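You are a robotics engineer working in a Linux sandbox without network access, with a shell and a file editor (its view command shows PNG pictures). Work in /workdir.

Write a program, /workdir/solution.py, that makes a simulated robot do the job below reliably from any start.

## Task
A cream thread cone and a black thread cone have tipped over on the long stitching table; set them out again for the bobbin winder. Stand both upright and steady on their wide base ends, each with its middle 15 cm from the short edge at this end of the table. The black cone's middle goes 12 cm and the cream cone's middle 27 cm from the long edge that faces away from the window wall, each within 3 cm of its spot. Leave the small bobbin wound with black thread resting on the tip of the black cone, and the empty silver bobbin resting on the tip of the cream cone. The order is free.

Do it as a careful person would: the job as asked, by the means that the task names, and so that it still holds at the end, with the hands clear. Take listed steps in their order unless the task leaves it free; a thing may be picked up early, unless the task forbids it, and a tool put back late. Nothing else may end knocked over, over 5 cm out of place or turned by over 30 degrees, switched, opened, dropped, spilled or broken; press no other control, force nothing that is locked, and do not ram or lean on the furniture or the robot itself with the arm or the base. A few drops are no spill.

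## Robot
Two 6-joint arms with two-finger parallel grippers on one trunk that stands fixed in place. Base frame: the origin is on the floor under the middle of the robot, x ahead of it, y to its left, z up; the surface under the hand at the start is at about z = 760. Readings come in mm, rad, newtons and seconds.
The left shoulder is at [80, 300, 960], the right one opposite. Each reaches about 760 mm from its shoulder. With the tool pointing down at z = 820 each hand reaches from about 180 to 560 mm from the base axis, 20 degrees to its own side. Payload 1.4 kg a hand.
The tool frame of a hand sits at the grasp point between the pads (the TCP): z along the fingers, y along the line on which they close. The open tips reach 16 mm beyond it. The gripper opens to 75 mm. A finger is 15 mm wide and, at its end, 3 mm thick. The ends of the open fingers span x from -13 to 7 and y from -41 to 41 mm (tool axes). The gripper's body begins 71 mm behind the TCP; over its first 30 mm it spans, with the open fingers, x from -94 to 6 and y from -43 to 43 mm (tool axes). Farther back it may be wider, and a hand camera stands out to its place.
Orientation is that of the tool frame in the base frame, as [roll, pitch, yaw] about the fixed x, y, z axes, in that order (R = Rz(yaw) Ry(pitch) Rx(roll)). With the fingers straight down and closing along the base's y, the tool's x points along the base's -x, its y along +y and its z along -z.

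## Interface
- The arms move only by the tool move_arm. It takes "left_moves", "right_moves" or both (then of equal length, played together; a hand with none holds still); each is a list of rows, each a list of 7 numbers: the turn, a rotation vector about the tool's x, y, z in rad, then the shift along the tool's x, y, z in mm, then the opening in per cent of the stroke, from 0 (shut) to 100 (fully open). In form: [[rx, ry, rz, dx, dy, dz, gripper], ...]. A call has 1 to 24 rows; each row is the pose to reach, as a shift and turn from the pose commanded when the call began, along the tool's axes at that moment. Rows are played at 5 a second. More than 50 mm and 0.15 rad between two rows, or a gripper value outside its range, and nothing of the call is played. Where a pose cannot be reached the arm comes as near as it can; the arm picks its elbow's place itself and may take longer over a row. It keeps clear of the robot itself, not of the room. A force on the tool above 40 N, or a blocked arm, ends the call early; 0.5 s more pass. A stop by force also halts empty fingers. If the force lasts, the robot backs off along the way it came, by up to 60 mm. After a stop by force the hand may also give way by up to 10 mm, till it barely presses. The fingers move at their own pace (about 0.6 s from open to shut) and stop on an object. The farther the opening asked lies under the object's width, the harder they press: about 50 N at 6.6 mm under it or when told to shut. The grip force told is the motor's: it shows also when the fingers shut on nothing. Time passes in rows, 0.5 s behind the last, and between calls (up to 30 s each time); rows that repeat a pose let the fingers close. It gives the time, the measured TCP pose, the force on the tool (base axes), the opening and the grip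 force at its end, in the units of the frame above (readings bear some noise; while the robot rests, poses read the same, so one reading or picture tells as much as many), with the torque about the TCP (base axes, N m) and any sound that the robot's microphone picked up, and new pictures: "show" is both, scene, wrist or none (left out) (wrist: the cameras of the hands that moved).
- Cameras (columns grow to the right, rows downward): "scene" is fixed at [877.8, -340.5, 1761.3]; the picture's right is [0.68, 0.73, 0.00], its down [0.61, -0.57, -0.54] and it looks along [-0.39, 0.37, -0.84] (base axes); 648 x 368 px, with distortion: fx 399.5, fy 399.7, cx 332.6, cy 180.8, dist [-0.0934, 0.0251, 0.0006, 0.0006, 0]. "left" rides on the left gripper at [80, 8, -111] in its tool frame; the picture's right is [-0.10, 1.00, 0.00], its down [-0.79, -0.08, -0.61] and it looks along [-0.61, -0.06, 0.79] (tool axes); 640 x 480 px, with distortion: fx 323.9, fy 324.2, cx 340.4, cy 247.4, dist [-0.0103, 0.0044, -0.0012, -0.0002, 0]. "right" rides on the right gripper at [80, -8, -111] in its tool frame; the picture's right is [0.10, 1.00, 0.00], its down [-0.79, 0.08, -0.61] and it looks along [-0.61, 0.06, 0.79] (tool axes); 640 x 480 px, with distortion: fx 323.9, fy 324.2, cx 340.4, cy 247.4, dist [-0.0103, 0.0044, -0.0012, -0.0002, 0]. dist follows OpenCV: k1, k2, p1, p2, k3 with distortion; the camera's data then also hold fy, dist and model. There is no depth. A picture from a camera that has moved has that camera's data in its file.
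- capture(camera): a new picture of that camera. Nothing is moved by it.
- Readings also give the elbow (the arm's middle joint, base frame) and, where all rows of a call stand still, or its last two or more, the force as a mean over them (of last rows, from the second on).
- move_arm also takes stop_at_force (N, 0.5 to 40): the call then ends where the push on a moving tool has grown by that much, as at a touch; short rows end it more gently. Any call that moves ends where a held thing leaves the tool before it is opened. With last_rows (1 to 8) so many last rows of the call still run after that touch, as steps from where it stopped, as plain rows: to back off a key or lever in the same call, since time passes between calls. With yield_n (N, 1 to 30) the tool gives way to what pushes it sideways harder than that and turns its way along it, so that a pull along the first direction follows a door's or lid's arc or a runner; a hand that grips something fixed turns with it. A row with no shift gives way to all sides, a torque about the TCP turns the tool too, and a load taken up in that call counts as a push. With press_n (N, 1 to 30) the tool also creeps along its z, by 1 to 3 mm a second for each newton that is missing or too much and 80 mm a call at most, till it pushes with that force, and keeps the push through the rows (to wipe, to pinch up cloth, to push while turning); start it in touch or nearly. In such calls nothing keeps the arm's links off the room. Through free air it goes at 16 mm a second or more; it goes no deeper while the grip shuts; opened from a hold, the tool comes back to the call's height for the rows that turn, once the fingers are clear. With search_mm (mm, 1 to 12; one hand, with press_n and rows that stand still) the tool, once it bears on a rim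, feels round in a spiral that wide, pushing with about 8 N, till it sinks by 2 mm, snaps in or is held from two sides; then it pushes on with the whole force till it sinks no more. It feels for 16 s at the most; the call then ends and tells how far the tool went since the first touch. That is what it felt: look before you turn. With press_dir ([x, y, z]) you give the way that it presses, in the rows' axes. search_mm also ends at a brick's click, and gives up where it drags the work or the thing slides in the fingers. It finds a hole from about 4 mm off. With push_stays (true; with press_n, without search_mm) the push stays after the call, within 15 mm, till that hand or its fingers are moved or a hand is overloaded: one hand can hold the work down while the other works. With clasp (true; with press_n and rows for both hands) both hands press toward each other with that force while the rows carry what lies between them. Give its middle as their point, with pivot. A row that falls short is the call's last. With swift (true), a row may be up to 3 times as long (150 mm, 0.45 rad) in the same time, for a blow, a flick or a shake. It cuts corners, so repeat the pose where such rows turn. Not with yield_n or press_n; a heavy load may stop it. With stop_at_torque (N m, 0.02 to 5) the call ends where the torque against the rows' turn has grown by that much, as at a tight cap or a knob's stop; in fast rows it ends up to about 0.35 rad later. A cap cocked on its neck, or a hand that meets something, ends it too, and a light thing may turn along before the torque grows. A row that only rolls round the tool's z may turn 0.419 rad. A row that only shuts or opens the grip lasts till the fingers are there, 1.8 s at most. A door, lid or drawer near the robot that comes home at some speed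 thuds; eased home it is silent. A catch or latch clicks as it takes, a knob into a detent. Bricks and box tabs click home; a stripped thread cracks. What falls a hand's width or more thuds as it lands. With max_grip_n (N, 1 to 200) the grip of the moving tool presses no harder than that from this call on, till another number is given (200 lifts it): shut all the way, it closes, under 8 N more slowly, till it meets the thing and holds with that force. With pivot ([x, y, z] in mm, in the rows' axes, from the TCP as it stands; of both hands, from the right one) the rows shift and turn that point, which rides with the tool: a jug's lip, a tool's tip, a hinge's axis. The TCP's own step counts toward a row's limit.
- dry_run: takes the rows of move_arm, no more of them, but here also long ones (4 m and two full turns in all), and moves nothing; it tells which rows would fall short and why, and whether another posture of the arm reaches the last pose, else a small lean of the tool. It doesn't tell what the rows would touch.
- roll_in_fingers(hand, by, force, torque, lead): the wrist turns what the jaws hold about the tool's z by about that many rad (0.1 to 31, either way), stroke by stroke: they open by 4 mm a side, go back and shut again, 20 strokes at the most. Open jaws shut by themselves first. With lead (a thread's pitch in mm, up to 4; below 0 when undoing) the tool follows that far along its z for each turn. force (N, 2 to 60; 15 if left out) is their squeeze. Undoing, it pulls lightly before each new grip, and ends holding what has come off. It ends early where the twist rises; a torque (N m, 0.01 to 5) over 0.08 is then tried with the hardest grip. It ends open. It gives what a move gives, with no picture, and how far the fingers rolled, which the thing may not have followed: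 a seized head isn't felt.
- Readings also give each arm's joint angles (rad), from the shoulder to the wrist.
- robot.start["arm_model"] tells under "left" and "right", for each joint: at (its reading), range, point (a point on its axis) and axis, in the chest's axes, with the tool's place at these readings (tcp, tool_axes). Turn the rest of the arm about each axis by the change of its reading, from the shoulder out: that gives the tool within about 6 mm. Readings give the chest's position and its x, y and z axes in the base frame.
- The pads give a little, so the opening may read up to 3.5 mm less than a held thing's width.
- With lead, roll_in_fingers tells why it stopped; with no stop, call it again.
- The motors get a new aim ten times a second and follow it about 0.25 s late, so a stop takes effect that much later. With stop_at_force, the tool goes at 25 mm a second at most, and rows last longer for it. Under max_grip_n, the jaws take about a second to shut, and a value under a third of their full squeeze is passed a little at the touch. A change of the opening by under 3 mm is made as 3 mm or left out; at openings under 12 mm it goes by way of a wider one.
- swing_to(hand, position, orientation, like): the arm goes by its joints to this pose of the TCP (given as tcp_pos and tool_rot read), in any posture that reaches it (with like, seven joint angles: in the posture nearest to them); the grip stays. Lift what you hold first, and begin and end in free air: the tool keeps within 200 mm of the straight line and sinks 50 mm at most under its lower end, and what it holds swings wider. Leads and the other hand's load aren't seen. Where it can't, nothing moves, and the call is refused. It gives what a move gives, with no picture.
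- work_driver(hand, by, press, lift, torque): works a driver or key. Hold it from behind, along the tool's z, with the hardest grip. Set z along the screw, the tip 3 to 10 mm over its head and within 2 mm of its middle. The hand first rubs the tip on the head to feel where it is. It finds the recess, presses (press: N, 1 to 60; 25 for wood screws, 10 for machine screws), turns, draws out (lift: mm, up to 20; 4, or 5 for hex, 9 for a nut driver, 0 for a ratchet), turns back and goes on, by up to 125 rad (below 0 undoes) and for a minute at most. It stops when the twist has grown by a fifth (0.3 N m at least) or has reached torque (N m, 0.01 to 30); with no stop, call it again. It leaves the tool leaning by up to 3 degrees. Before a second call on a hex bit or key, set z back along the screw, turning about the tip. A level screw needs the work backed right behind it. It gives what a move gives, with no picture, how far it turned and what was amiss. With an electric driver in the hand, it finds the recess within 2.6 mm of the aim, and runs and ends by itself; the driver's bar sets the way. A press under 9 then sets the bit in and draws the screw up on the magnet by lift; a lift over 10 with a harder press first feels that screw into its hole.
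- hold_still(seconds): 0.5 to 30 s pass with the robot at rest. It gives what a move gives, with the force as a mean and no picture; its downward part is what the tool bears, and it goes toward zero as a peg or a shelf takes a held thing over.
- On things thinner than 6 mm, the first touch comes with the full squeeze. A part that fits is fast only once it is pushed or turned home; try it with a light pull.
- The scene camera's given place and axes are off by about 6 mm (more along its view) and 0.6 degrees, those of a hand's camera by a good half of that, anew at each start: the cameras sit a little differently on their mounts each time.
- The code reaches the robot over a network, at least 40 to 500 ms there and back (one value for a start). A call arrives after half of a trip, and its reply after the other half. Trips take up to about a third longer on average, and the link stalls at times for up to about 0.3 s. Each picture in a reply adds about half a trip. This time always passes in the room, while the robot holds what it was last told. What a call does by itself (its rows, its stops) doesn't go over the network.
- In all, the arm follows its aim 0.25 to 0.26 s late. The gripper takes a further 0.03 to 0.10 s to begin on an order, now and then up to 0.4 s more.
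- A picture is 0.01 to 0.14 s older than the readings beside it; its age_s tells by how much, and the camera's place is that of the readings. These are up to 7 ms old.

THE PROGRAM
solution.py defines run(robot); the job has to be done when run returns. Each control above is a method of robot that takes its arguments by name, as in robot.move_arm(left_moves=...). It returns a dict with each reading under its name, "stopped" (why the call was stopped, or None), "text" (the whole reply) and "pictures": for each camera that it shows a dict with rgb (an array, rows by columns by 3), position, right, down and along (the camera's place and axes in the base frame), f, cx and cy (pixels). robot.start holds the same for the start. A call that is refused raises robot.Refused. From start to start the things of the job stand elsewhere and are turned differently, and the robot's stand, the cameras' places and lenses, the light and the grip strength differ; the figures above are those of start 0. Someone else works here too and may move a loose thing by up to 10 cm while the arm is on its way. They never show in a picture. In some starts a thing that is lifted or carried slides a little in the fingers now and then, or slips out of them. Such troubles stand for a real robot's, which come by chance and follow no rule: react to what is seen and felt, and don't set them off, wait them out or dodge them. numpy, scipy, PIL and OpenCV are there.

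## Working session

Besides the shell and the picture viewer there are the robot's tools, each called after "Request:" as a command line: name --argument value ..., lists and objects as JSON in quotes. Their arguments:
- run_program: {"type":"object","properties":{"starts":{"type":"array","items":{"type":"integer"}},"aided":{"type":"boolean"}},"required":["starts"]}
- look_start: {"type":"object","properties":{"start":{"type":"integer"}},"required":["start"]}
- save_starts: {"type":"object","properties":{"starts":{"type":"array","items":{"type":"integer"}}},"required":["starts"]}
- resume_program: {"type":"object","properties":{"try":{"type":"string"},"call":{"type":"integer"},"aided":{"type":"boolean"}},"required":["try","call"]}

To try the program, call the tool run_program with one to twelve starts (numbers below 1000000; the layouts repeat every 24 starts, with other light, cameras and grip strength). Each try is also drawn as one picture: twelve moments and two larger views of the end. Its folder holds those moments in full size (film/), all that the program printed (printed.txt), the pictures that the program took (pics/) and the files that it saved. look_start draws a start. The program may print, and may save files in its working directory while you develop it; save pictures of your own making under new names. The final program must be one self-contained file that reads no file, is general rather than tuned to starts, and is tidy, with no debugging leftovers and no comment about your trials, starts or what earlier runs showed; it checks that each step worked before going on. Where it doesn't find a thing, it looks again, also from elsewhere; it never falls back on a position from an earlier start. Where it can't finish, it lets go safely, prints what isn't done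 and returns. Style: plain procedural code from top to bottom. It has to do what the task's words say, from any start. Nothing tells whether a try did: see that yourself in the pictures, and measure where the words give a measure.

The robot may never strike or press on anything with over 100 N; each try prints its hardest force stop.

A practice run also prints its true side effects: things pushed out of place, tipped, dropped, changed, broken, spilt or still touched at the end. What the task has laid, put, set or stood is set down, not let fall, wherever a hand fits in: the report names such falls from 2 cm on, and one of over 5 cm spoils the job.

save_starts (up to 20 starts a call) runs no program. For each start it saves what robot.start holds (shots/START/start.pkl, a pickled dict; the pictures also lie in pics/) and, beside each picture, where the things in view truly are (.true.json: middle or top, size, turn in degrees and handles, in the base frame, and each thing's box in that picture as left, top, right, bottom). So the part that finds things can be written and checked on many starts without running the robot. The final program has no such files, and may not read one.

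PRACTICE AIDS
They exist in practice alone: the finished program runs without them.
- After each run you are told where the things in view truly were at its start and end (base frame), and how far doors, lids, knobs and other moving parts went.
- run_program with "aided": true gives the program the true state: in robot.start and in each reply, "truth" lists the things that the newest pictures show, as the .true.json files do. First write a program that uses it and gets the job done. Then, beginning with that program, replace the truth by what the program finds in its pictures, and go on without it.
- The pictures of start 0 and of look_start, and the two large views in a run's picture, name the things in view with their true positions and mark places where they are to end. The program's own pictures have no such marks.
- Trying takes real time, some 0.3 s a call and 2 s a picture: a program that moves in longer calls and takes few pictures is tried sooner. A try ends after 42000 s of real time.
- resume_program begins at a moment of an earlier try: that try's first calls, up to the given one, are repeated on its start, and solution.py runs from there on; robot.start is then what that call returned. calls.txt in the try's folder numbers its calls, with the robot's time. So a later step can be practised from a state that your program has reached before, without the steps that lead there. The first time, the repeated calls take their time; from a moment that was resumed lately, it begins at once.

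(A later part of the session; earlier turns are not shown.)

```bash
cd /workdir; cat dev/p1_motion.py
```

```text
# ---------------------------------------------------------------- geometry of the arms

def unit(v):
    return v / np.maximum(np.linalg.norm(v, axis=-1, keepdims=True), 1e-9)


def level_distance(a, b):
    return np.linalg.norm((a - b)[..., :2], axis=-1)


def turn(axis, angle):
    """The rotation about the x, y or z axis."""
    i, j = {"x": (1, 2), "y": (2, 0), "z": (0, 1)}[axis]
    matrix = np.eye(3)
    matrix[i, i] = matrix[j, j] = np.cos(angle)
    matrix[j, i] = np.sin(angle)
    matrix[i, j] = -matrix[j, i]
    return matrix


def tool_axes(heading, lean):
    """Fingers down, their tips leaning towards the heading; the jaws close along a level line."""
    return turn("z", heading) @ turn("y", np.pi - lean)


def heading_of(axes):
    return np.arctan2(-axes[0, 1], axes[1, 1])


def arm_foot(hand):
    return np.array([60.0, 300.0 * SIDE[hand], 960.0])


def bearing(hand, place):
    return np.arctan2(place[1] - arm_foot(hand)[1], place[0] - arm_foot(hand)[0])


def arm_points(hand, q):
    """Shoulder, elbow, end of the forearm, wrist motor and TCP, and the tool's axes, at these joint angles."""
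    swing = turn("z", q[0])
    pitch = swing @ turn("y", q[1] + q[2] + q[3])
    axes = pitch @ turn("x", q[4]) @ turn("z", q[5])
    shoulder = arm_foot(hand) + swing @ [20.0, 0.0, 0.0]
    elbow = shoulder + swing @ turn("y", q[1]) @ [0.0, 0.0, 264.0]
    forearm = elbow + swing @ turn("y", q[1] + q[2]) @ [-60.0, 0.0, 245.0]
    wrist = forearm + pitch @ [0.0, 0.0, 74.0]
    return shoulder, elbow, forearm, wrist + pitch @ [-55.0, 0.0, 0.0], wrist + axes @ [44.0, 0.0, 166.3], axes


def pose_at(hand, q):
    return arm_points(hand, q)[-2:]


def joints_for(hand, place, axes):
    """Joint angles for a pose of the tool; a pose that is too far gives the stretched arm."""
    wrist = place - axes @ [44.0, 0.0, 166.3] - arm_foot(hand)
    swing = np.arctan2(wrist[1], wrist[0])
    rest = turn("z", -swing) @ axes
    pitch = np.arctan2(rest[0, 2], rest[2, 2]) % (2 * np.pi)
    out = np.hypot(wrist[0], wrist[1]) - 20.0 - 74.0 * np.sin(pitch)
    up = wrist[2] - 74.0 * np.cos(pitch)
    upper, fore = 264.0, np.hypot(60.0, 245.0)
    bend = np.arccos(np.clip((out ** 2 + up ** 2 - upper ** 2 - fore ** 2) / (2 * upper * fore), -1, 1))
    shoulder = np.arctan2(out, up) - np.arctan2(fore * np.sin(bend), upper + fore * np.cos(bend))
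    elbow = bend + np.arctan2(60.0, 245.0)
    return np.array([swing, shoulder, elbow, pitch - shoulder - elbow,
                     -np.arcsin(np.clip(rest[1, 2], -1, 1)), np.arctan2(rest[1, 0], rest[1, 1])])


def in_range(q, spare=0.0):
    return bool(np.all(q >= JOINT_LOW + spare) and np.all(q <= JOINT_HIGH - spare))


def drawn_in(hand, place, axes, elbow):
    """This place, or one a little nearer to the arm's foot where the elbow would be stretched beyond this angle."""
    inward = unit((arm_foot(hand) - place + axes @ [44.0, 0.0, 166.3]) * [1, 1, 0])
    for shift in np.arange(15.0):
        if joints_for(hand, place + shift * inward, axes)[2] >= elbow:
            break
    return place + shift * inward


# ---------------------------------------------------------------- clearance; every body is a set of balls (x, y, z, r)

FINGER_BALLS = np.array([(4, 1.5, 13, 3), (-6, 1.5, 13, 3), (1, 3, -4, 6), (-14, 3, -4, 6), (-4, 8, -27, 11),
                         (-28, 8, -29, 11), (-9, 14, -54, 16), (-44, 14, -58, 16), (-78, 14, -64, 16)])
HAND_BALLS = np.array([(-20, 22, -86, 27), (-20, -22, -86, 27), (-68, 22, -86, 27), (-68, -22, -86, 27),
                       (-44, 0, -125, 34), (-44, 0, -166, 36), (10, 0, -111, 12), (45, 0, -111, 14),
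                       (84, 0, -114, 23)])
CROSSBAR_BALLS = np.array([(122, y, 830, 55) for y in range(-420, 421, 35)])


def balls(centres, radius):
    centres = np.atleast_2d(centres)
    return np.column_stack([centres, np.broadcast_to(radius, len(centres))])


def thing_balls(thing):
    if thing.shape is CONE:
        return balls(thing.centre + np.outer([-50, -25, 5, 32, 53], thing.axis), [34, 30, 27, 24, 13])
    return balls(thing.centre - 6.0 * thing.axis, 14.0)


def hand_balls(place, axes, opening):
    finger = FINGER_BALLS + [0, opening / 2, 0, 0]
    parts = np.vstack([finger, finger * [1, -1, 1, 1], HAND_BALLS])
    return balls(place + parts[:, :3] @ axes.T, parts[:, 3])


def arm_balls(hand, q, opening):
    shoulder, elbow, forearm, motor, place, axes = arm_points(hand, q)
    links = np.vstack([np.linspace(shoulder, elbow, 6), np.linspace(elbow, forearm, 8)[1:], motor])
    return np.vstack([hand_balls(place, axes, opening), balls(links, 42.0)])


def gap(some, others):
    if len(others) == 0:
        return np.inf
    return (cdist(some[:, :3], others[:, :3]) - some[:, 3:] - others[:, 3]).min()


def placed(thing, place, axes):
    """A thing given in the tool's frame, as it lies in the base frame."""
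    return Thing(shape=thing.shape, centre=place + axes @ thing.centre, axis=axes @ thing.axis)


def in_tool(thing, place, axes):
    return placed(thing, -axes.T @ place, axes.T)


def lowest(thing):
    slope = np.hypot(thing.axis[0], thing.axis[1])
    return thing.centre[2] + np.min(thing.shape[:, 0] * thing.axis[2] - thing.shape[:, 1] * slope)


def on_table(job, along, across, height=0.0):
    return job.corner + np.stack(np.broadcast_arrays(along, across, height), -1) @ job.table_axes


def table_margin(job, places):
    """How far inside the table's edges these places lie."""
    along, across, _ = np.moveaxis((places - job.corner) @ job.table_axes.T, -1, 0)
    return np.minimum(along, np.minimum(across, TABLE_WIDTH - across))


def spot(job, name):
    """Where the middle of this cone is to stand."""
    return on_table(job, *SPOTS[name], CONE[-1, 0])


def stands(thing):
    return thing.axis[2] > 0.9


def seat_on(cone):
    """Where the middle of a bobbin is when it rests on this cone's tip."""
    return cone.centre + (CONE[-1, 0] + 5.8) * cone.axis


def is_crowned(job, name):
    """Whether this is a cone that bears its bobbin, which then has no note of its own."""
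    return name in map(CONE_OF.get, job.done)


def obstacles(job, hand, but=()):
    """All that this arm has to keep off: the trunk, the other arm at its rest, the clutter and the job's things."""
    other = OTHER_HAND[hand]
    things = {name: thing for name, thing in job.things.items() if name not in but}
    return np.vstack([CROSSBAR_BALLS, arm_balls(other, joints_for(other, *rest_pose(job, other)), STROKE),
                      *job.clutter.values(), *map(thing_balls, things.values()),
                      *(balls(seat_on(things[name]), 14.0) for name in things if is_crowned(job, name))])


def clearance(job, hand, q, opening, around, load=None):
    """The least distance of the arm and its load from the table, the rail, its own upper arm and the balls around."""
    body = arm_balls(hand, q, opening)
    fingers = 2 * len(FINGER_BALLS)
    gripper, links = np.split(body, [fingers + len(HAND_BALLS)])
    if load is not None:
        gripper = np.vstack([gripper, thing_balls(placed(load, *pose_at(hand, q)))])
    return min(np.min(body[fingers:, 2] - body[fingers:, 3]) - TABLE_Z, gap(np.vstack([gripper, links]), around),
               gap(gripper, job.rail), gap(links, job.rail) - 22.0, gap(gripper, links[:6]) - 15.0)


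def room_at(job, hand, places, axes, opening, around, load=None):
    """The least clearance with the tool at these places; -inf where the arm does not reach."""
    postures = [joints_for(hand, place, axes) for place in places]
    if not all(in_range(q, 0.04) for q in postures):
        return -np.inf
    return min(clearance(job, hand, q, opening, around, load) for q in postures)


def effort(job, hand, place, axes):
    """A cost for going to a pose from the present one, and for stretching the arm."""
    q = joints_for(hand, place, axes)
    return 0.3 * np.abs(q - joints_for(hand, *job.aim[hand])).max() + 5.0 * max(LOOSE_ELBOW - q[2], 0.0)


# ---------------------------------------------------------------- moving

def read_pose(job, hand):
    return (np.array(job.reply[hand + "_tcp_pos"]),
            Rotation.from_euler("xyz", job.reply[hand + "_tool_rot"]).as_matrix())


def take_new_aim(job, hand):
    """After a call that ended early the commanded pose is unknown: command the present one afresh."""
    place, axes = read_pose(job, hand)
    job.aim[hand] = (place, axes)
    try:
        job.reply = job.robot.swing_to(hand=hand, position=place.tolist(), orientation=job.reply[hand + "_tool_rot"],
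                                       like=job.reply[hand + "_joint angles"])
    except job.robot.Refused:
        job.reply = job.robot.hold_still(seconds=0.5)


def eased(rows):
    """These rows and three more, so that the soft arm starts and stops gently."""
    count = len(rows) + 3
    speeds = np.minimum(np.minimum(np.arange(count), np.arange(count)[::-1]) + 1, 4)
    at = np.cumsum(speeds) / speeds.sum() * len(rows)
    return np.column_stack([np.interp(at, np.arange(len(rows) + 1), np.r_[0.0, column]) for column in rows.T])


def follow(job, hand, poses, pace=30.0, **options):
    """Move the tool through these poses, by at most pace mm a row."""
    steps = [job.aim[hand]]
    for place, axes in poses:
        start, start_axes = steps[-1]
        spin = Rotation.from_matrix(start_axes.T @ axes).as_rotvec()
        count = int(max(np.linalg.norm(place - start) / pace, np.linalg.norm(spin) / 0.13)) + 1
        steps += [(start + (place - start) * share, start_axes @ Rotation.from_rotvec(spin * share).as_matrix())
                  for share in np.arange(1, count + 1) / count]
    for numbers in np.array_split(np.arange(1, len(steps)), (len(steps) + 19) // 21):
        (start, start_axes), part = job.aim[hand], [steps[number] for number in numbers]
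        rows = np.array([np.r_[Rotation.from_matrix(start_axes.T @ axes).as_rotvec(), start_axes.T @ (place - start)]
                         for place, axes in part])
        rows = [[*row, 100.0 * job.opening[hand] / STROKE] for row in (eased(rows) if len(rows) > 2 else rows).tolist()]
        job.reply = job.robot.move_arm(**{hand + "_moves": rows}, **options)
        job.aim[hand] = part[-1]
        if job.reply["stopped"] or "out of reach" in job.reply["text"]:
            reason = job.reply["stopped"] or "out of reach"
            take_new_aim(job, hand)
            raise Setback(f"the {hand} arm stopped: {reason}")


def against_friction(hand, q_from, q_to, lead=JOINT_FRICTION):
    """The command that brings the sticky joints from one posture right up to another."""
    return pose_at(hand, q_to + lead * np.clip((q_to - q_from) / 0.003, -1, 1))


def glide(job, hand, place, axes, pace=12.0, within=None):
    """A straight move; with `within` it is corrected till the reading is that near."""
    place = drawn_in(hand, place, axes, JOINT_LOW[2] + 0.05)
    goal = joints_for(hand, place, axes)
    if not in_range(goal, -0.035):
        raise Setback(f"the {hand} arm does not reach")
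    q = joints_for(hand, *read_pose(job, hand))
    follow(job, hand, [against_friction(hand, q, goal)], pace)
    for _ in range(4):
        if within is None or np.linalg.norm(read_pose(job, hand)[0] - place) < within:
            break
        q = joints_for(hand, *read_pose(job, hand))
        strain = (joints_for(hand, *job.aim[hand]) - q) * np.sign(goal - q)
        lead = np.clip(strain, 0.4 * JOINT_FRICTION, 2.0 * JOINT_FRICTION)
        follow(job, hand, [against_friction(hand, q, goal, lead)], pace)


def height_over_table(job, hand, q):
    place, axes = pose_at(hand, q)
    body = hand_balls(place, axes, job.opening[hand])
    low = np.min(body[:, 2] - body[:, 3])
    if job.load[hand] is not None:
        low = min(low, lowest(placed(job.load[hand], place, axes)))
    return low - TABLE_Z


def route(job, hand, place, axes):
    """Postures up to this pose that keep clear, no higher over the table than is needed; else None."""
    def room(q):
        return clearance(job, hand, q, job.opening[hand], around, job.load[hand])

    def at_height(q, height):
        for _ in range(3):
            radius = np.linalg.norm((pose_at(hand, q)[0] - arm_foot(hand))[:2])
            q = q - np.array([0, 1, 0, 0, 0, 0]) * (height - height_over_table(job, hand, q)) / radius
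        return q

    def between(a, b):
        length = np.linalg.norm(pose_at(hand, a)[0] - pose_at(hand, b)[0])
        return list(np.linspace(a, b, int(max(length / 24.0, np.abs(a - b).max() / 0.11)) + 2)[1:])

    start = np.clip(joints_for(hand, *job.aim[hand]), JOINT_LOW - 0.04, JOINT_HIGH + 0.04)
    goal, around = joints_for(hand, place, axes), obstacles(job, hand)
    wanted = min(22.0, room(start) - 2.0, room(goal) - 2.0)
    ends = [height_over_table(job, hand, q) for q in (start, goal)]
    folded = (start + goal) / 2 + [0, -0.4, 0.4, 0, 0, 0]
    tried = []
    for vias in ([start, goal], [start, np.clip(folded, JOINT_LOW, JOINT_HIGH), goal]):
        line = [start] + [q for a, b in zip(vias, vias[1:]) for q in between(a, b)]
        for level in (0.0, 45.0, 85.0, 120.0, 160.0, 200.0):
            heights = np.maximum(np.linspace(*ends, len(line)), level)
            middle = [at_height(q, height) for q, height in zip(line, heights)]
            path = between(start, middle[0])[:-1] + middle + between(middle[-1], goal)
            least = min(room(q) if in_range(q, -0.05) else -np.inf for q in path)
            if least >= wanted:
                return path
            tried.append((least, path))
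    least, path = max(tried, key=lambda entry: entry[0])
    return path if least > min(wanted, 6.0) - 2.0 else None


def go_along(job, hand, path):
    last = against_friction(hand, path[max(len(path) - 4, 0)], path[-1])
    follow(job, hand, [pose_at(hand, q) for q in path[:-1]] + [last], pace=40.0)


def travel(job, hand, place, axes):
    """Bring the tool to a pose in free air, round or over what is in the way."""
    path = route(job, hand, place, axes)
    if path is None:
        raise Setback(f"there is no clear way for the {hand} arm")
    go_along(job, hand, path)


def set_fingers(job, hand, opening, **options):
    job.opening[hand] = opening
    follow(job, hand, [job.aim[hand]] * 2, **options)


def relax(job, hand):
    """Command the pose that the tool has, so that it neither presses nor springs when it lets go."""
    follow(job, hand, [read_pose(job, hand)])


def touch_down(job, hand, place, axes):
    """Lower the tool to a pose and on in small steps, till the soft arm stays behind because it touches."""
    height = np.inf
    for depth in (3.0, 9.0, 15.0, 21.0, 27.0):
        glide(job, hand, place - depth * UP, axes, pace=7.0)
        before, height = height, read_pose(job, hand)[0][2]
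        if height > max(before - 2.0, place[2] - depth + 5.0):
            return
    raise Setback("nothing was there to bear on")


def rise(job, hand, height):
    """Go up, as far towards this height as the arm reaches."""
    place, axes = read_pose(job, hand)
    elbow = min(joints_for(hand, place, axes)[2], LOOSE_ELBOW)
    for step in np.arange(height, 0.0, -5.0):
        above = drawn_in(hand, place + step * UP, axes, elbow)
        if in_range(joints_for(hand, above, axes), -0.03):
            break
    glide(job, hand, above, axes)


def rest_pose(job, hand):
    """Drawn back out of the scene camera's view of the table."""
    return job.rest[hand], tool_axes(bearing(hand, job.rest[hand]), 0.0)


def park(job, hand, shift=np.zeros(3)):
    place, axes = rest_pose(job, hand)
    if np.linalg.norm(job.aim[hand][0] - place - shift) > 20.0:
        travel(job, hand, place + shift, axes)


def park_both(job):
    for hand in SIDE:
        park(job, hand)


def make_way(job, hand):
    """One arm works at a time."""
    park(job, OTHER_HAND[hand])
```

```bash
cd /workdir; cat dev/p4_job.py
```

```text
# ---------------------------------------------------------------- choosing how to take and put down

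def favoured_side(job, name):
    """Each new attempt comes from another side."""
    return LOOKING_SIDES[job.attempts[name] % len(LOOKING_SIDES)]


def grasps(thing, side):
    """The ways to take a thing: cost, place of the TCP, axes of the tool and opening of the fingers."""
    all_round = np.radians(np.arange(-180, 180, 12))
    if thing.shape is not CONE:
        for heading, lean, opening in product(all_round, np.radians((15, 23, 30, 38, 45, 52, 58)), (48.0, 38.0)):
            axes = tool_axes(heading, lean)
            cost = 1.2 * lean + 0.4 * abs(heading - side) - opening / 30
            yield cost, thing.centre - axes @ BOBBIN_IN_TOOL, axes, opening
    elif stands(thing):
        for heading, lean in product(all_round, np.radians((15, 30))):
            yield lean + 0.4 * abs(heading - side), thing.centre + 20.0 * thing.axis, tool_axes(heading, lean), STROKE
    else:
        to_base = np.arctan2(-thing.axis[1], -thing.axis[0])
        for flip, lean, skew, roll, opening in product((0.0, np.pi), np.radians(np.arange(-45, 46, 15)),
                                                       (0.0, -0.14, 0.14), (0.0, -0.3, 0.3), (STROKE, 66.0)):
            axes = Rotation.from_rotvec(roll * thing.axis).as_matrix() @ tool_axes(to_base + flip + skew, lean)
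            cost = 0.5 * abs(lean - 0.8) + 2.0 * abs(skew) + 1.5 * abs(roll) - opening / 30
            yield cost, thing.centre + 14.0 * thing.axis + (3.0 + 12.0 * abs(roll)) * UP, axes, opening


def back_off(thing, axes):
    """From the grasp to where the hand hovers over a thing and sees it."""
    if thing.shape is not CONE:
        return 32.0 * UP - 14.0 * axes[:, 2]
    return 60.0 * UP - 20.0 * axes[:, 2] if stands(thing) else 40.0 * UP - 40.0 * axes[:, 2]


def least_room(job, name):
    """The clearance that is asked for; a thing that proves hard to get at is given less."""
    return max(5.0 - 4.0 * job.attempts[name], -8.0)


def free_places(job, hand, name, height):
    """Places out of the way, first those that are handy for this arm and have much room."""
    along, across = np.meshgrid(np.arange(70.0, 340.0, 45.0), np.arange(70.0, 480.0, 45.0))
    places = on_table(job, along.ravel(), across.ravel(), height)
    keep_off = [spot(job, other) for other in SPOTS] + [on_table(job, *RAIL_POST)]
    keep_off += [thing.centre for other, thing in job.things.items() if other != name]
    apart = np.min([level_distance(places, place) for place in keep_off], axis=0)
    costs = np.square((level_distance(places, arm_foot(hand)) - 410.0) / 130) - np.minimum(apart, 170.0) / 40
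    return [places[k] for k in np.argsort(costs) if apart[k] > 125.0]


def releases(job, hand, name, load, axes, errand, least):
    """Poses of the tool that put its load down for this errand with at least this room: the best for each place.

    The errands are "spot" for a cone, "tip" for a bobbin, and "aside" for either, just as it is turned.
    """
    axis, but = axes @ load.axis, [name]
    if errand != "aside":
        axes = Rotation.from_rotvec(unit(np.cross(axis, UP)) * np.arccos(min(axis[2], 1.0))).as_matrix() @ axes
    if errand == "aside":
        goals = free_places(job, hand, name, -lowest(Thing(shape=load.shape, centre=np.zeros(3), axis=axis)))
    elif errand == "spot":
        goals = [spot(job, name)]
    elif CONE_OF[name] in job.done and axes[2, 2] < -np.cos(np.radians(35.0)):
        goals, but = [seat_on(job.things[CONE_OF[name]])], [name, CONE_OF[name]]
    else:
        return
    around = obstacles(job, hand, but)
    opening = STROKE if load.shape is CONE else 48.0
    for centre in goals:
        options = []
        for spin in np.radians(np.arange(0, 360, 8)):
            turned = turn("z", spin) @ axes
            place, pointing = centre - turned @ load.centre, turned @ load.axis
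            room = room_at(job, hand, [place, place + 35.0 * UP, place + 60.0 * UP], turned, opening, around, load)
            if room > least + (12.0 if errand == "aside" else 0.0):
                if pointing[2] < 0.5:
                    askew = 3.0 * abs(np.arctan2(-pointing[1], -pointing[0]) - bearing(hand, centre))
                else:
                    askew = 0.4 * abs(heading_of(turned))
                options.append((askew - min(room, 30.0) / 20, place, turned))
        if options:
            yield min(options, key=lambda option: option[0])[1:]


def plan_grasp(job, name, errands):
    """The best grasp of a thing for the first of these errands that can be done."""
    thing, least, options = job.things[name], least_room(job, name), []
    for hand in SIDE:
        around = obstacles(job, hand, [name])
        for cost, place, axes, opening in grasps(thing, favoured_side(job, name)):
            way = [place + share * back_off(thing, axes) for share in (0.0, 0.4, 1.0)]
            room = room_at(job, hand, way, axes, opening, around)
            if room > least:
                cost += effort(job, hand, place, axes) - min(room, 10.0) / 15 - min(room, 25.0) / 40
                options.append(SimpleNamespace(cost=cost, hand=hand, place=place, axes=axes, opening=opening))
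    for errand in errands:
        tried = set()
        for grasp in sorted(options, key=lambda grasp: grasp.cost):
            load = in_tool(thing, grasp.place, grasp.axes)
            sort = (grasp.hand, round(np.arctan2(load.axis[0], load.axis[2]) / 0.12))
            if sort not in tried and any(releases(job, grasp.hand, name, load, grasp.axes, errand, least)):
                return grasp
            tried.add(sort)
    for other in neighbours(job, name) - job.done:
        forget(job, other)
    raise Setback(f"there is no room to take the {TITLES[name]}")


# ---------------------------------------------------------------- taking and putting down

def forget(job, name):
    job.done.discard(name)
    if name in job.things:
        job.last_seen[name] = job.things.pop(name).centre


def neighbours(job, name):
    """The names of this thing and of those near it."""
    return {other for other, thing in job.things.items() if level_distance(thing.centre, job.things[name].centre) < 150}


def sight_again(job, view, name, radius):
    """Bring the note of a thing up to date from this picture."""
    thing = sight(view, job.things[name], radius)
    if thing is None:
        forget(job, name)
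        raise Setback(f"the {TITLES[name]} is not where it was")
    job.things[name] = thing
    return thing


def hover_over(job, name, errands):
    """Bring a hand over a thing, first high and then low, planning anew till what it sees agrees with its plan."""
    hand = None
    for count in range(6):
        grasp, before = plan_grasp(job, name, errands), job.things[name]
        if grasp.hand != hand:
            hand = grasp.hand
            view = look_at(job, before.centre, heading_of(grasp.axes), 140.0, [hand])
            if view is not None and name not in take_in(job, view):
                sight_again(job, view, name, 60.0)
            continue
        make_way(job, hand)
        job.opening[hand] = grasp.opening
        travel(job, hand, grasp.place + back_off(before, grasp.axes), grasp.axes)
        view = look(job, hand)
        for other in neighbours(job, name) - {name}:
            job.things[other] = sight(view, job.things[other], 25.0) or job.things[other]
        thing = sight_again(job, view, name, 35.0)
        grasp.place = grasp.place + thing.centre - before.centre
        room = room_at(job, hand, [grasp.place], grasp.axes, grasp.opening, obstacles(job, hand, [name]))
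        if (level_distance(thing.centre, before.centre) < 22.0 and room > least_room(job, name) - count
                and (thing.shape is not CONE or thing.axis @ before.axis > np.cos(0.12))):
            return grasp
    raise Setback(f"the {TITLES[name]} is somewhere else at each look")


def reach_round(job, name, grasp):
    """Lower the open fingers round a thing, till their camera shows it between them; a bobbin's go onto the table."""
    hand, axes, thing = grasp.hand, grasp.axes, job.things[name]
    offset, is_cone = grasp.place - thing.centre, thing.shape is CONE
    job.opening[hand] = grasp.opening
    for count in range(5):
        glide(job, hand, thing.centre + offset + 0.45 * back_off(thing, axes), axes, within=4.0)
        if count == 0:
            thing = sight_again(job, look(job, hand), name, 20.0)
        if is_cone:
            glide(job, hand, thing.centre + offset, axes, within=4.0)
        else:
            touch_down(job, hand, thing.centre + offset, axes)
        view, (place, reached) = look(job, hand), read_pose(job, hand)
        thing = sight_again(job, view, name, 20.0)
        if thing.shape is SOME_BOBBIN:  # its size is not known, but it rests where the fingers touch
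            end = FINGER_END + [0, grasp.opening / 2, 0]
            touch = min(place + np.vstack([end, end * [1, -1, 1]]) @ reached.T, key=thing.axis.dot)
            thing.centre = onto_plane(view, thing.centre, touch + SOME_BOBBIN[-1, 0] * thing.axis, thing.axis)
        miss = np.abs(turn("z", -heading_of(axes)) @ (thing.centre + offset - place))
        if np.all(miss < ([12.0, 8.0, 15.0] if is_cone else [4.0 + 0.5 * count, 6.0, 6.0 + count])):
            return thing
    raise Setback(f"the fingers do not get round the {TITLES[name]}")


def name_by_feel(job, name, width):
    """Which bobbin is in the fingers; if it is the other one, their notes change places."""
    felt = "empty" if width > BETWEEN_BOBBINS else "wound"
    if felt == name or felt in job.done:
        return name
    for notes in (job.things, job.last_seen):
        notes.pop(name, None)
        if felt in notes:
            notes[name] = notes.pop(felt)
    return felt


def pick_up(job, name, errands):
    """Take a thing and lift it a little; gives the hand that holds it."""
    grasp = hover_over(job, name, errands)
    hand, thing, is_cone = grasp.hand, reach_round(job, name, grasp), name in SPOTS
    relax(job, hand)
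    forget(job, name)
    set_fingers(job, hand, 0.0, max_grip_n=40.0 if is_cone else 20.0)
    width = job.reply[hand + "_opening"]
    if not (40.0 < width < 62.0 if is_cone else 20.0 < width < 28.0):
        raise Setback(f"the fingers missed the {TITLES[name]}")
    job.held = name if is_cone else name_by_feel(job, name, width)
    load = in_tool(thing, *read_pose(job, hand))
    job.load[hand] = Thing(shape=BOBBINS.get(job.held, CONE), centre=load.centre * [1, 0, 1], axis=load.axis)
    rise(job, hand, 45.0 if is_cone else 28.0)
    check_load(job, hand)
    return hand


def check_load(job, hand):
    """Make sure that the load is still held, and see how it sits in the fingers now; gives the picture."""
    if job.reply[hand + "_opening"] < 10.0:
        raise Setback(f"the {TITLES[job.held]} has slipped out")
    view, (place, axes) = look(job, hand), read_pose(job, hand)
    load, loose = placed(job.load[hand], place, axes), np.array([6.0, 6.0, 6.0, 0.1, 0.1, 0.1])
    fits = [fit(view, load, loose)]
    if fits[0].score < 0.5:
        step = 4.0 if load.shape is CONE else 2.0
        swung = Rotation.from_rotvec(np.outer(np.arange(-0.5, 0.51, 0.1), axes[:, 1])).apply(load.axis)
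        fits += search(view, load.shape, grid_round(load.centre, 5 * step, step, axes.T[::2]), swung, step, 2, loose)
    fits[0].score += 0.05
    seen = max(fits, key=lambda thing: thing.score)
    if seen.score > CONE_MATCH:
        job.load[hand] = in_tool(seen, place, axes)
    return view


def carry(job, hand, errand):
    """Bring the load over its place for this errand; gives the pose that puts it down, or None if there is none."""
    least = least_room(job, job.held) - 4.0
    for place, axes in releases(job, hand, job.held, job.load[hand], job.aim[hand][1], errand, least):
        path = route(job, hand, place + (45.0 if job.held in SPOTS else 35.0) * UP, axes)
        if path is not None:
            go_along(job, hand, path)
            check_load(job, hand)
            return place, axes
    return None


def let_go(job, hand):
    """Open the fingers round what has been set down, and lift them off it."""
    relax(job, hand)
    thing = placed(job.load[hand], *read_pose(job, hand))
    is_cone = thing.shape is CONE
    job.things[job.held] = thing if is_cone else Thing(shape=SOME_BOBBIN, centre=thing.centre, axis=UP)
    job.held = job.load[hand] = None
    set_fingers(job, hand, STROKE if is_cone else 48.0)
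    rise(job, hand, 80.0 if is_cone else 40.0)


def lower_to_table(job, hand):
    place, axes = read_pose(job, hand)
    place = place - (lowest(placed(job.load[hand], place, axes)) - TABLE_Z) * UP
    touch_down(job, hand, place, axes)


def put_aside(job, hand):
    if carry(job, hand, "aside") is None:
        raise Setback(f"there is no free place for the {TITLES[job.held]}")
    lower_to_table(job, hand)
    let_go(job, hand)


def recover(job):
    """After a setback: set down what is still held, free the fingers and lift the hands."""
    def set_down_here(job, hand):
        lower_to_table(job, hand)
        let_go(job, hand)

    def draw_back(job, hand):
        if job.opening[hand] == 0.0 and job.reply[hand + "_opening"] > 10.0:
            set_fingers(job, hand, min(job.reply[hand + "_opening"] + 20.0, STROKE))
        job.load[hand] = None
        if read_pose(job, hand)[0][2] < TABLE_Z + 135.0:
            rise(job, hand, 60.0)

    for hand, step in product(SIDE, (put_aside, set_down_here, draw_back)):
        if job.load[hand] is not None and job.reply[hand + "_opening"] < 10.0:
            job.last_seen[job.held] = read_pose(job, hand)[0] * [1, 1, 0] + TABLE_Z * UP
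            job.load[hand] = None
        if step is draw_back or job.load[hand] is not None:
            try:
                step(job, hand)
            except Setback as trouble:
                print(f"While drawing back: {trouble}.")
    job.held = None


# ---------------------------------------------------------------- the job

def off_spot(job, name, cone):
    return level_distance(cone.centre, spot(job, name))


def check_cone(job, name, hand=None):
    """See from a hand that a cone stands, and that it is the right one."""
    for view in views_of(job, name, hand):
        cone = sight(view, job.things[name], 60.0)
        if cone is not None and stands(cone) and cone_name(view, cone) in (name, None):
            job.things[name] = cone
            return
    forget(job, name)
    raise Setback(f"the {TITLES[name]} does not stand where it was put")


def check_spot(job, name, allowed):
    """A standing cone is done when the scene camera shows it on its spot; if that cannot, the hand's word counts."""
    park_both(job)
    job.done.discard(name)
    seen = align_with_scene(job, name, job.things[name])
    miss = off_spot(job, name, job.things[name])
    if miss > (allowed if seen else 2 * allowed):
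        raise Setback(f"the {TITLES[name]} stands {miss:.0f} mm off its spot")
    job.done.add(name)


def check_bobbin(job, name, hand=None):
    """A bobbin is done when a hand's camera shows it well on its cone's tip."""
    stood = False
    for view in views_of(job, CONE_OF[name], hand):
        cone = sight(view, job.things[CONE_OF[name]], 60.0)
        stood = stood or cone is not None
        bobbin = cone and bobbin_on_tip(view, cone, name)
        if bobbin is not None:
            job.things.update({CONE_OF[name]: cone, name: bobbin})
            forget(job, name)
            job.done.add(name)
            return
    for lost in [name] if stood else [name, CONE_OF[name]]:
        forget(job, lost)
    raise Setback(f"the {TITLES[name]} does not rest on the tip")


def set_cone(job, name):
    """Stand a cone on its spot, once the bobbins that it would crowd are out of the way."""
    for lost in (CONE_OF.keys() & job.last_seen) - job.things.keys() - job.done:
        hunt(job, lost)
    for _ in CONE_OF:
        crowding = [other for other in CONE_OF if other in job.things.keys() - job.done
                    and off_spot(job, name, job.things[other]) < 115.0]
        if crowding and job.attempts[name] < 4:
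            put_aside(job, pick_up(job, crowding[0], ["aside"]))
    hand = pick_up(job, name, ["spot", "aside"] if job.attempts[name] else ["spot"])
    for tries_left in (2, 1, 0):
        pose = carry(job, hand, "spot")
        if pose is None:
            return put_aside(job, hand)
        touch_down(job, hand, spot(job, name) - pose[1] @ job.load[hand].centre, pose[1])
        cone = placed(job.load[hand], *read_pose(job, hand))
        align_with_scene(job, name, cone)
        if off_spot(job, name, cone) < 11.0 or not tries_left:
            break
        rise(job, hand, 40.0)
    let_go(job, hand)
    check_cone(job, name, hand)
    check_spot(job, name, 17.0)


def place_over_tip(job, hand, height=None):
    """Where the tool has to be for the held bobbin to rest on the middle of its cone's tip, as its camera sees both.

    height is that of the tool when the bobbin bore on the tip, which is surer than the picture's depth.
    """
    view, (place, axes) = check_load(job, hand), read_pose(job, hand)
    bobbin = placed(job.load[hand], place, axes)
    cover(view, balls(bobbin.centre, 13.5))
    seat = seat_on(sight_again(job, view, CONE_OF[job.held], 40.0))
    if height is not None:
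        seat = onto_plane(view, seat, bobbin.centre + (height - place[2]) * UP, UP)
    return place + seat - bobbin.centre


def set_bobbin(job, name):
    """Rest a bobbin on its cone's tip; one that has to be taken awkwardly is first put where it is handier."""
    hand = pick_up(job, name, ["tip", "aside"])
    name = job.held
    pose = carry(job, hand, "tip")
    if pose is None:
        return put_aside(job, hand)
    place, axes = place_over_tip(job, hand), pose[1]
    glide(job, hand, place + 12.0 * UP, axes, within=2.5)
    place = place_over_tip(job, hand)
    glide(job, hand, place + 6.0 * UP, axes, within=2.0)
    touch_down(job, hand, place, axes)
    height = read_pose(job, hand)[0][2] - 0.5
    for allowed in (3.0, 3.0, 3.5, 4.0, 5.0, 6.0):
        relax(job, hand)  # pressed, the cone leans
        place, reached = place_over_tip(job, hand, height), read_pose(job, hand)[0]
        if level_distance(place, reached) < allowed and abs(reached[2] - height) < allowed:
            let_go(job, hand)
            return check_bobbin(job, name, hand)
        rise(job, hand, 8.0)
        glide(job, hand, place + 6.0 * UP, axes, within=2.0)
        glide(job, hand, place - 1.0 * UP, axes, pace=7.0)
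    raise Setback(f"the {TITLES[name]} does not come onto the middle of the tip")


def review(job):
    """See that all that was done still holds."""
    for name, cone in CONE_OF.items():
        if name in job.done and cone in job.done:
            check_bobbin(job, name)
        elif cone in job.done:
            check_cone(job, cone)
    for name in SPOTS:
        if name in job.done:
            check_spot(job, name, 26.0)


def next_thing(job):
    """The cones come first, and a bobbin only when its cone stands; None when nothing more can be done."""
    waiting = [name for name in TITLES if name not in job.done and job.attempts[name] < MOST_ATTEMPTS
               and (name in SPOTS or CONE_OF[name] in job.done)]
    return min(waiting, key=lambda name: (name not in SPOTS, job.attempts[name], name not in job.things), default=None)


def attend_to(job, name):
    if name not in job.things and not hunt(job, name):
        job.attempts[name] = MOST_ATTEMPTS
        raise Setback(f"the {TITLES[name]} is nowhere to be seen")
    try:
        (set_cone if name in SPOTS else set_bobbin)(job, name)
    finally:
        job.attempts[name] += 1


def try_to(job, step, *arguments):
    try:
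        step(job, *arguments)
    except (Setback, job.robot.Refused) as trouble:
        print(f"Setback: {trouble}.")
        recover(job)
        return False
    return True


def run(robot):
    job = SimpleNamespace(
        robot=robot, reply=robot.start, aim={}, rest={}, opening=dict.fromkeys(SIDE, STROKE), load=dict.fromkeys(SIDE),
        held=None, mount_errors={hand: [] for hand in SIDE}, scene_shift=np.zeros(3), corner=None, table_axes=None,
        rail=np.zeros((0, 4)), clutter={}, things={}, last_seen={}, done=set(), attempts=dict.fromkeys(TITLES, 0))
    for hand in SIDE:
        job.aim[hand] = read_pose(job, hand)
        job.rest[hand] = np.array([250.0, job.aim[hand][0][1], 940.0])
    try_to(job, find_table)
    if job.corner is None:
        print("Not done: the table is not to be seen, so nothing was moved.")
        return
    try_to(job, survey)
    for _ in range(4):
        while (name := next_thing(job)) is not None:
            try_to(job, attend_to, name)
        if try_to(job, review):
            break
    try_to(job, park_both)
    for name, title in TITLES.items():
        if name not in job.done:
            print(f"Not done: the {title} is not in its place.")
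```

```bash
cd /workdir; cat dev/p2_vision.py
```

```text
# ---------------------------------------------------------------- pictures

FINGER_CORNERS = np.array([(7, 0, 16), (7, 3, 16), (-9, 0, 16), (-17, 0, 0), (7, 0, -71), (7, 30, -52), (7, 30, -71),
                           (-94, 0, -66), (-94, 30, -66)])
BODY_CORNERS = np.array([(x, y, z) for x in (7, -94) for y in (-48, 48) for z in (-62, -101)])
FINGER_END = np.array([(6, 0.5, 16), (6, 3.2, 16), (6, 7.6, -10), (-4.2, 0.5, 16), (-20.3, 0, 0)])
EDGE_NORMALS = np.float32([(np.cos(angle), np.sin(angle)) for angle in np.arange(12) * np.pi / 12])


def project(view, points):
    """Pixel columns and rows of points; those behind the camera land far outside the picture."""
    seen = (points - view.position) @ view.axes.T
    depth = np.maximum(seen[..., 2], 1e-3)
    x, y = np.clip(seen[..., 0] / depth, -3, 3), np.clip(seen[..., 1] / depth, -3, 3)
    k1, k2, p1, p2, k3 = view.dist
    r2 = np.minimum(x * x + y * y, 2.0)
    radial = 1 + r2 * (k1 + r2 * (k2 + r2 * k3))
    bent = np.stack([x * radial + 2 * p1 * x * y + p2 * (r2 + 2 * x * x),
                     y * radial + 2 * p2 * x * y + p1 * (r2 + 2 * y * y)], -1)
    return view.middle + view.focal * bent


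def pixels_per_mm(view, points):
    return view.focal[0] / np.maximum((points - view.position) @ view.axes[2], 1.0)


def in_picture(view, pixels, border=2):
    return np.all((pixels >= border) & (pixels < np.array(view.rgb.shape[1::-1]) - 1 - border), axis=-1)


def sample(image, pixels):
    """Values of an image between its pixels."""
    if image.ndim == 3:
        return np.stack([sample(image[..., k], pixels) for k in range(image.shape[2])], -1)
    return ndimage.map_coordinates(image, [pixels[..., 1], pixels[..., 0]], output=float, order=1, mode="nearest")


def cover(view, bodies):
    """Mark the parts of a picture that these balls hide."""
    for ball in bodies:
        sight = ball[:3] - view.position
        if sight @ view.axes[2] > ball[3]:
            across = unit(np.cross(sight, view.axes[1]))
            angles = np.linspace(0, 2 * np.pi, 16, endpoint=False)[:, None]
            rim = ball[:3] + ball[3] * (np.cos(angles) * across + np.sin(angles) * np.cross(unit(sight), across))
            cv2.fillConvexPoly(view.hidden, np.round(project(view, rim)).astype(np.int32), 1)


def sharp_edges(rgb):
    """The gradient at sharp edges, in units of the picture's grain; soft shadows are left out."""
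    def gradient(sigma):
        smooth = cv2.GaussianBlur(rgb.astype(np.float32), (0, 0), sigma)
        return np.stack([cv2.Scharr(smooth, -1, 1, 0), cv2.Scharr(smooth, -1, 0, 1)], -1) / 32.0

    def brightness_and_tint(g):
        return np.stack([g.mean(2), (g[:, :, 1] - g[:, :, 2]) / 2, (g[:, :, 1] - g[:, :, 0]) / 2], 2)

    fine, coarse = brightness_and_tint(gradient(0.8)), brightness_and_tint(gradient(2.6))
    size = np.linalg.norm(fine, axis=-1) + 1e-6
    sharp = np.clip(size - np.sum(fine * coarse, -1) / size, 0, size)
    bright = rgb.mean(2) > 0.6 * np.percentile(rgb, 90)
    grain = 0.6 + 1.5 * np.median(size[bright], axis=0)
    edges = fine * (sharp / size / grain)[..., None]
    best = np.argmax(sharp / grain, axis=2)[..., None, None]
    return np.take_along_axis(edges, best, 2)[:, :, 0]


def glare_in(rgb):
    """Where a picture is burnt out, so that it shows no edges."""
    grey = cv2.GaussianBlur(rgb.mean(2), (0, 0), 1.0)
    return cv2.erode((grey > 0.975 * np.percentile(grey, 99.5)).astype(np.uint8), np.ones((3, 3), np.uint8))


def make_view(picture):
    rgb = np.asarray(picture["rgb"])
    return SimpleNamespace(
        rgb=rgb, edges=sharp_edges(rgb), glare=glare_in(rgb), hidden=np.zeros(rgb.shape[:2], np.uint8), hand=None,
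        position=np.array(picture["position"], float), dist=picture.get("dist", np.zeros(5)),
        axes=np.array([picture["right"], picture["down"], picture["along"]], float),
        focal=np.array([picture["f"], picture.get("fy", picture["f"])]),
        middle=np.array([picture["cx"], picture["cy"]]))


def mount_error(view, place, axes, opening):
    """How far a hand's camera sits from its given place, as the fingertips in its picture tell; else None."""
    grey = view.rgb.mean(2).astype(np.float32)
    slopes, misses = [], []
    for side in (1, -1):
        corners = place + ((FINGER_END + [0, opening / 2, 0]) * [1, side, 1]) @ axes.T
        pixels = project(view, corners)
        left, top = np.round(pixels[0]).astype(int) - [16, 8]
        wedge = np.full((256, 256), 255, np.uint8)
        cv2.fillConvexPoly(wedge, cv2.convexHull(((pixels - [left, top] + 0.5) * 8).astype(np.int32)), 0)
        wedge = cv2.resize(wedge.astype(np.float32), (32, 32), interpolation=cv2.INTER_AREA)
        likeness = cv2.matchTemplate(grey[top - 30:top + 62, left - 30:left + 62],
                                     cv2.GaussianBlur(wedge, (0, 0), 0.7), cv2.TM_CCOEFF_NORMED)
        _, best, _, where = cv2.minMaxLoc(cv2.resize(likeness, None, fx=5, fy=5, interpolation=cv2.INTER_CUBIC))
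        if best < 0.9:
            return None
        slopes.append((project(view, corners[0] - axes.T) - pixels[0]).T)
        misses.append((np.array(where) - 2) / 5 - 30)
    error, residue = np.linalg.lstsq(np.vstack(slopes), np.hstack(misses), rcond=None)[:2]
    return error if residue[0] < 5.0 else None


def steady_picture(job, camera):
    """A picture that is like the one before it; a hand may sway for a while without its readings showing it."""
    before = None
    for count in range(8):
        picture = job.robot.capture(camera=camera)["pictures"][camera]
        small = cv2.resize(np.asarray(picture["rgb"], np.float32).mean(2), (160, 120), interpolation=cv2.INTER_AREA)
        if camera == "scene" or count and np.percentile(np.abs(small / small.mean() - before), 99) < 0.25:
            break
        if count:
            job.reply = job.robot.hold_still(seconds=0.5)
        before = small / small.mean()
    return picture


def look(job, camera):
    """A new picture, in which what the robot and the rail hide is marked."""
    view = make_view(steady_picture(job, camera))
    if camera == "scene":
        view.position = view.position + job.scene_shift
    for hand in SIDE:
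        place, axes = read_pose(job, hand)
        opening = job.reply[hand + "_opening"]
        if hand == camera:
            error = mount_error(view, place, axes, opening) if job.load[hand] is None else None
            job.mount_errors[hand] += [] if error is None else [error]
            view.position = view.position + axes @ np.median(job.mount_errors[hand] or [np.zeros(3)], axis=0)
            view.hand = place
            finger = FINGER_CORNERS + [0, opening / 2, 0]
            for corners in (finger, finger * [1, -1, 1], BODY_CORNERS):
                pixels = np.round(project(view, place + corners @ axes.T)).astype(np.int32)
                cv2.fillConvexPoly(view.hidden, cv2.convexHull(pixels), 1)
        else:
            cover(view, arm_balls(hand, joints_for(hand, place, axes), opening))
    cover(view, job.rail - [0, 0, 0, 8])
    view.hidden = cv2.dilate(view.hidden, np.ones((5, 5), np.uint8))
    return view


# ---------------------------------------------------------------- fitting round things to the edges in a picture

def outline(view, thing):
    """Points on the visible rims and sides of a round thing, and the direction of the edge at each."""
    heights, radii = thing.shape.T
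    spacing = radii.max() / 6.5
    sight = view.position - thing.centre
    towards = unit(sight - (sight @ thing.axis) * thing.axis)
    frame = np.array([towards, np.cross(thing.axis, towards), thing.axis])
    eye = frame @ sight
    face_out, face_up = np.r_[0, np.diff(heights), 0], np.r_[-1, -np.diff(radii), 1]
    points, tangents = [], []
    for k, (height, radius) in enumerate(thing.shape):
        angles = np.linspace(0, 2 * np.pi, int(2 * np.pi * np.sqrt(radius * radii.max()) / spacing), endpoint=False)
        facing = [face_out[j] * (eye[0] * np.cos(angles) - radius) + face_up[j] * (eye[2] - height) > 0
                  for j in (k, k + 1)]
        convex = face_out[k] * face_up[k + 1] > face_up[k] * face_out[k + 1]
        angles = angles[facing[0] | facing[1] if convex else facing[0] & facing[1]]
        points.append(np.column_stack([radius * np.cos(angles), radius * np.sin(angles), 0 * angles + height]))
        tangents.append(np.column_stack([-np.sin(angles), np.cos(angles), 0 * angles]))
        if face_out[k + 1] > 2 * spacing:
            graze = (radius - face_up[k + 1] * (eye[2] - height) / face_out[k + 1]) / max(eye[0], 1e-6)
            for side in (-1, 1) if abs(graze) < 1 else ():
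                ends = np.column_stack([np.outer(radii[k:k + 2], [graze, side * np.sqrt(1 - graze ** 2)]),
                                        heights[k:k + 2]])
                line = np.linspace(*ends, int(1.5 * face_out[k + 1] / spacing) + 2)[1:-1]
                points.append(line)
                tangents.append(np.tile(unit(ends[1] - ends[0]), (len(line), 1)))
    points, tangents = np.vstack(points), np.vstack(tangents)
    cuts = np.linspace(heights[0], heights[-1], 20)[1:-1]
    cut_heights, cut_radii = np.r_[heights, cuts], np.r_[radii, np.interp(cuts, heights, radii)]
    rays = eye - points
    share = (cut_heights - points[:, 2:]) / (rays[:, 2:] + 1e-9)
    off_axis = np.hypot(points[:, :1] + share * rays[:, :1], points[:, 1:2] + share * rays[:, 1:2])
    free = ~np.any((share > 1e-6) & (share < 1) & (off_axis < cut_radii - 0.15), axis=1)
    return thing.centre + points[free] @ frame, tangents[free] @ frame


def outline_in_picture(view, thing):
    """The points of an outline, their pixels, the normals there and the share of the outline's length at each."""
    points, tangents = outline(view, thing)
    pixels = project(view, points)
    along = project(view, points + 0.2 * tangents) - pixels
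    lengths = np.linalg.norm(along, axis=1) / pixels_per_mm(view, points)
    return points, pixels, unit(along)[:, ::-1] * [1, -1], lengths / (lengths.sum() + 1e-9)


def edge_match(edges, normals):
    """From 0 to 1: how clearly there is an edge across these normals."""
    power = edges[..., 0] ** 2 + edges[..., 1] ** 2 + 1e-6
    aligned = (edges[..., 0] * normals[..., 0] + edges[..., 1] * normals[..., 1]) ** 2 / power
    return power / (1 + power) * (aligned ** 2) ** 2


def refine(view, start, guess, loose):
    """Shift and tilt a thing till its outline lies on the picture's edges, and score the match.

    loose tells how far it may be from the guess: shifts along and turns about x, y and z.
    """
    change = np.r_[start.centre - guess.centre, np.cross(guess.axis, start.axis)]
    thing = start
    first_reach = np.clip(0.13 * guess.shape[:, 1].max() * pixels_per_mm(view, guess.centre), 2.0, 8.0)
    for reach in np.geomspace(first_reach, 1.3, 7):
        points, pixels, normals, shares = outline_in_picture(view, thing)
        shown = in_picture(view, pixels) & (sample(view.hidden, pixels) == 0)
        if shown.sum() < 12:
            return Thing(shape=guess.shape, centre=guess.centre, axis=guess.axis, score=0.0, merit=-1.0)
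        points, pixels, normals, shares = points[shown], pixels[shown], normals[shown], shares[shown]
        offsets = np.arange(-np.ceil(2 * reach), np.ceil(2 * reach) + 1)
        edges = sample(view.edges, pixels[:, None] + offsets[:, None] * normals[:, None])
        across = np.abs(np.sum(edges * normals[:, None], -1))
        before, peak, after = across[:, :-2], across[:, 1:-1], across[:, 2:]
        places = offsets[1:-1] + 0.5 * (after - before) / np.maximum(2 * peak - before - after, 1e-6)
        match = edge_match(edges, normals[:, None])[:, 1:-1] * (peak >= before) * (peak > after)
        match *= np.exp(-0.5 * (places / reach) ** 2)
        best = np.arange(len(points)), match.argmax(1)
        miss, weight = np.where(match[best] > 0, places[best], 0.0), match[best]
        moves = np.array([np.broadcast_to(e, points.shape) for e in np.eye(3)]
                         + [np.cross(e, points - thing.centre) for e in np.eye(3)])
        slopes = 1e3 * np.sum((project(view, points + 1e-3 * moves) - pixels) * normals, -1).T
        stiffness = 3.0 / np.square(loose)
        change = change + np.linalg.solve(slopes.T @ (weight[:, None] * slopes) + np.diag(stiffness),
                                          slopes.T @ (weight * miss) - stiffness * change)
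        thing = Thing(shape=guess.shape, centre=guess.centre + change[:3],
                      axis=Rotation.from_rotvec(change[3:]).apply(guess.axis))
    telling = shares * (1.0 - 0.7 * sample(view.glare, pixels) * (1.0 - weight))
    facing = np.square(normals @ EDGE_NORMALS.T) * telling[:, None]
    on_average, at_worst = weight @ telling / telling.sum(), np.min(weight @ facing / (facing.sum(0) + 1e-6))
    thing.score = (on_average + at_worst) / 2 * min(shares.sum() / 0.75, 1.0)
    thing.merit = thing.score - 0.01 * np.sum(np.square(change / loose))
    return thing


def fit(view, guess, loose):
    """Refine from the guess, then again from jolted copies of the best fit, which escape a false hold."""
    best = refine(view, guess, guess, loose)
    size = guess.shape[:, 1].max()
    for count, jolt in enumerate(np.random.default_rng(0).normal(size=(12, 7))):
        if count >= 2 and best.score < 0.18:
            break
        sight = unit(best.centre - view.position)
        centre = best.centre + 0.07 * size * jolt[:3] + sight * jolt[3] * min(loose[2], 12.0)
        axis = Rotation.from_rotvec(jolt[4:] * np.minimum(loose[3:], 0.05)).apply(unit(best.axis + 0.3 * guess.axis))
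        again = refine(view, Thing(shape=guess.shape, centre=centre, axis=axis), guess, loose)
        best = max(best, again, key=lambda thing: thing.merit)
    return best


def edge_maps(view, reach):
    """For each direction, how near each pixel is to such an edge; the picture gets a blank frame."""
    disc = cv2.getStructuringElement(cv2.MORPH_ELLIPSE, (2 * reach + 1, 2 * reach + 1))
    maps = [edge_match(view.edges, normal) * (view.hidden == 0) for normal in EDGE_NORMALS]
    maps = np.array([cv2.GaussianBlur(cv2.dilate(m, disc), (0, 0), 0.6 * reach) for m in maps])
    return np.pad(maps - 0.8 * maps.mean(0), ((0, 0), (1, 1), (1, 1)))


def search(view, shape, centres, axes, step, count, loose=None):
    """The best fits of a shape among all these centres (step mm apart) and axes, the best first."""
    plain = (np.linalg.norm(view.edges, axis=-1) < 1.5) | (view.hidden > 0)
    to_edge = sample(cv2.distanceTransform(plain.astype(np.uint8), cv2.DIST_L2, 3), project(view, centres))
    centres = centres[in_picture(view, project(view, centres), -30)
                      & ((centres - view.position) @ view.axes[2] > 70.0)
                      & (to_edge < 1.2 * shape[:, 1].max() * pixels_per_mm(view, centres))]
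    if len(centres) == 0:
        return []
    cell = max(40.0, 0.17 * np.linalg.norm(centres - view.position, axis=1).min())
    _, cell_of = np.unique(np.floor(centres / cell), axis=0, return_inverse=True)
    maps, scores, best_axes = {}, np.full(len(centres), -1.0), np.zeros((len(centres), 3))
    for index in range(cell_of.max() + 1):
        members = np.flatnonzero(cell_of.ravel() == index)
        middle = centres[members].mean(0)
        reach = int(np.clip(round(0.55 * step * pixels_per_mm(view, middle)), 1, 5))
        if reach not in maps:
            maps[reach] = edge_maps(view, reach)
        shifts = project(view, centres[members]) - project(view, middle)
        for axis in axes:
            _, pixels, normals, shares = outline_in_picture(view, Thing(shape=shape, centre=middle, axis=axis))
            bins = np.abs(normals @ EDGE_NORMALS.T).argmax(1)
            columns = np.clip(pixels[:, 0] + shifts[:, :1] + 1.5, 0, view.rgb.shape[1] + 1).astype(int)
            rows = np.clip(pixels[:, 1] + shifts[:, 1:] + 1.5, 0, view.rgb.shape[0] + 1).astype(int)
            score = maps[reach][bins, rows, columns] @ shares
            better = score > scores[members]
            scores[members[better]], best_axes[members[better]] = score[better], axis
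    found = []
    while len(found) < count and scores.max() > 0.05:
        best = scores.argmax()
        guess = Thing(shape=shape, centre=centres[best], axis=best_axes[best])
        found.append(fit(view, guess, looseness(view, guess.centre) if loose is None else loose))
        scores[np.linalg.norm(centres - centres[best], axis=1) < 0.6 * shape[:, 1].max()] = -1.0
    return sorted(found, key=lambda thing: -thing.merit)


def looseness(view, centre):
    """How far a thing that rests at a known height may seem shifted and turned; a hand's camera is less sure."""
    if view.hand is None:
        return np.array([15.0, 15.0, 1.5, 0.015, 0.015, 0.2])
    return np.array([15.0, 15.0, 4.0 + 0.03 * np.linalg.norm(centre - view.hand), 0.05, 0.05, 0.2])


def grid_round(centre, radius, step, plane=np.eye(3)[:2]):
    line = np.arange(-(radius // step), radius // step + 1) * step
    shifts = np.array(list(product(line, line)))
    return centre + shifts[np.linalg.norm(shifts, axis=1) <= radius] @ plane


def onto_plane(view, point, origin, normal):
    """The place on this plane that a picture shows at the same pixel as this point."""
    ray = point - view.position
    return view.position + ray * ((origin - view.position) @ normal) / (ray @ normal)


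def lying_axis(heading):
    """The axis of a lying cone whose base lies towards the heading, as seen from its tip."""
    return turn("z", heading) @ turn("y", -LYING_TILT) @ UP
```

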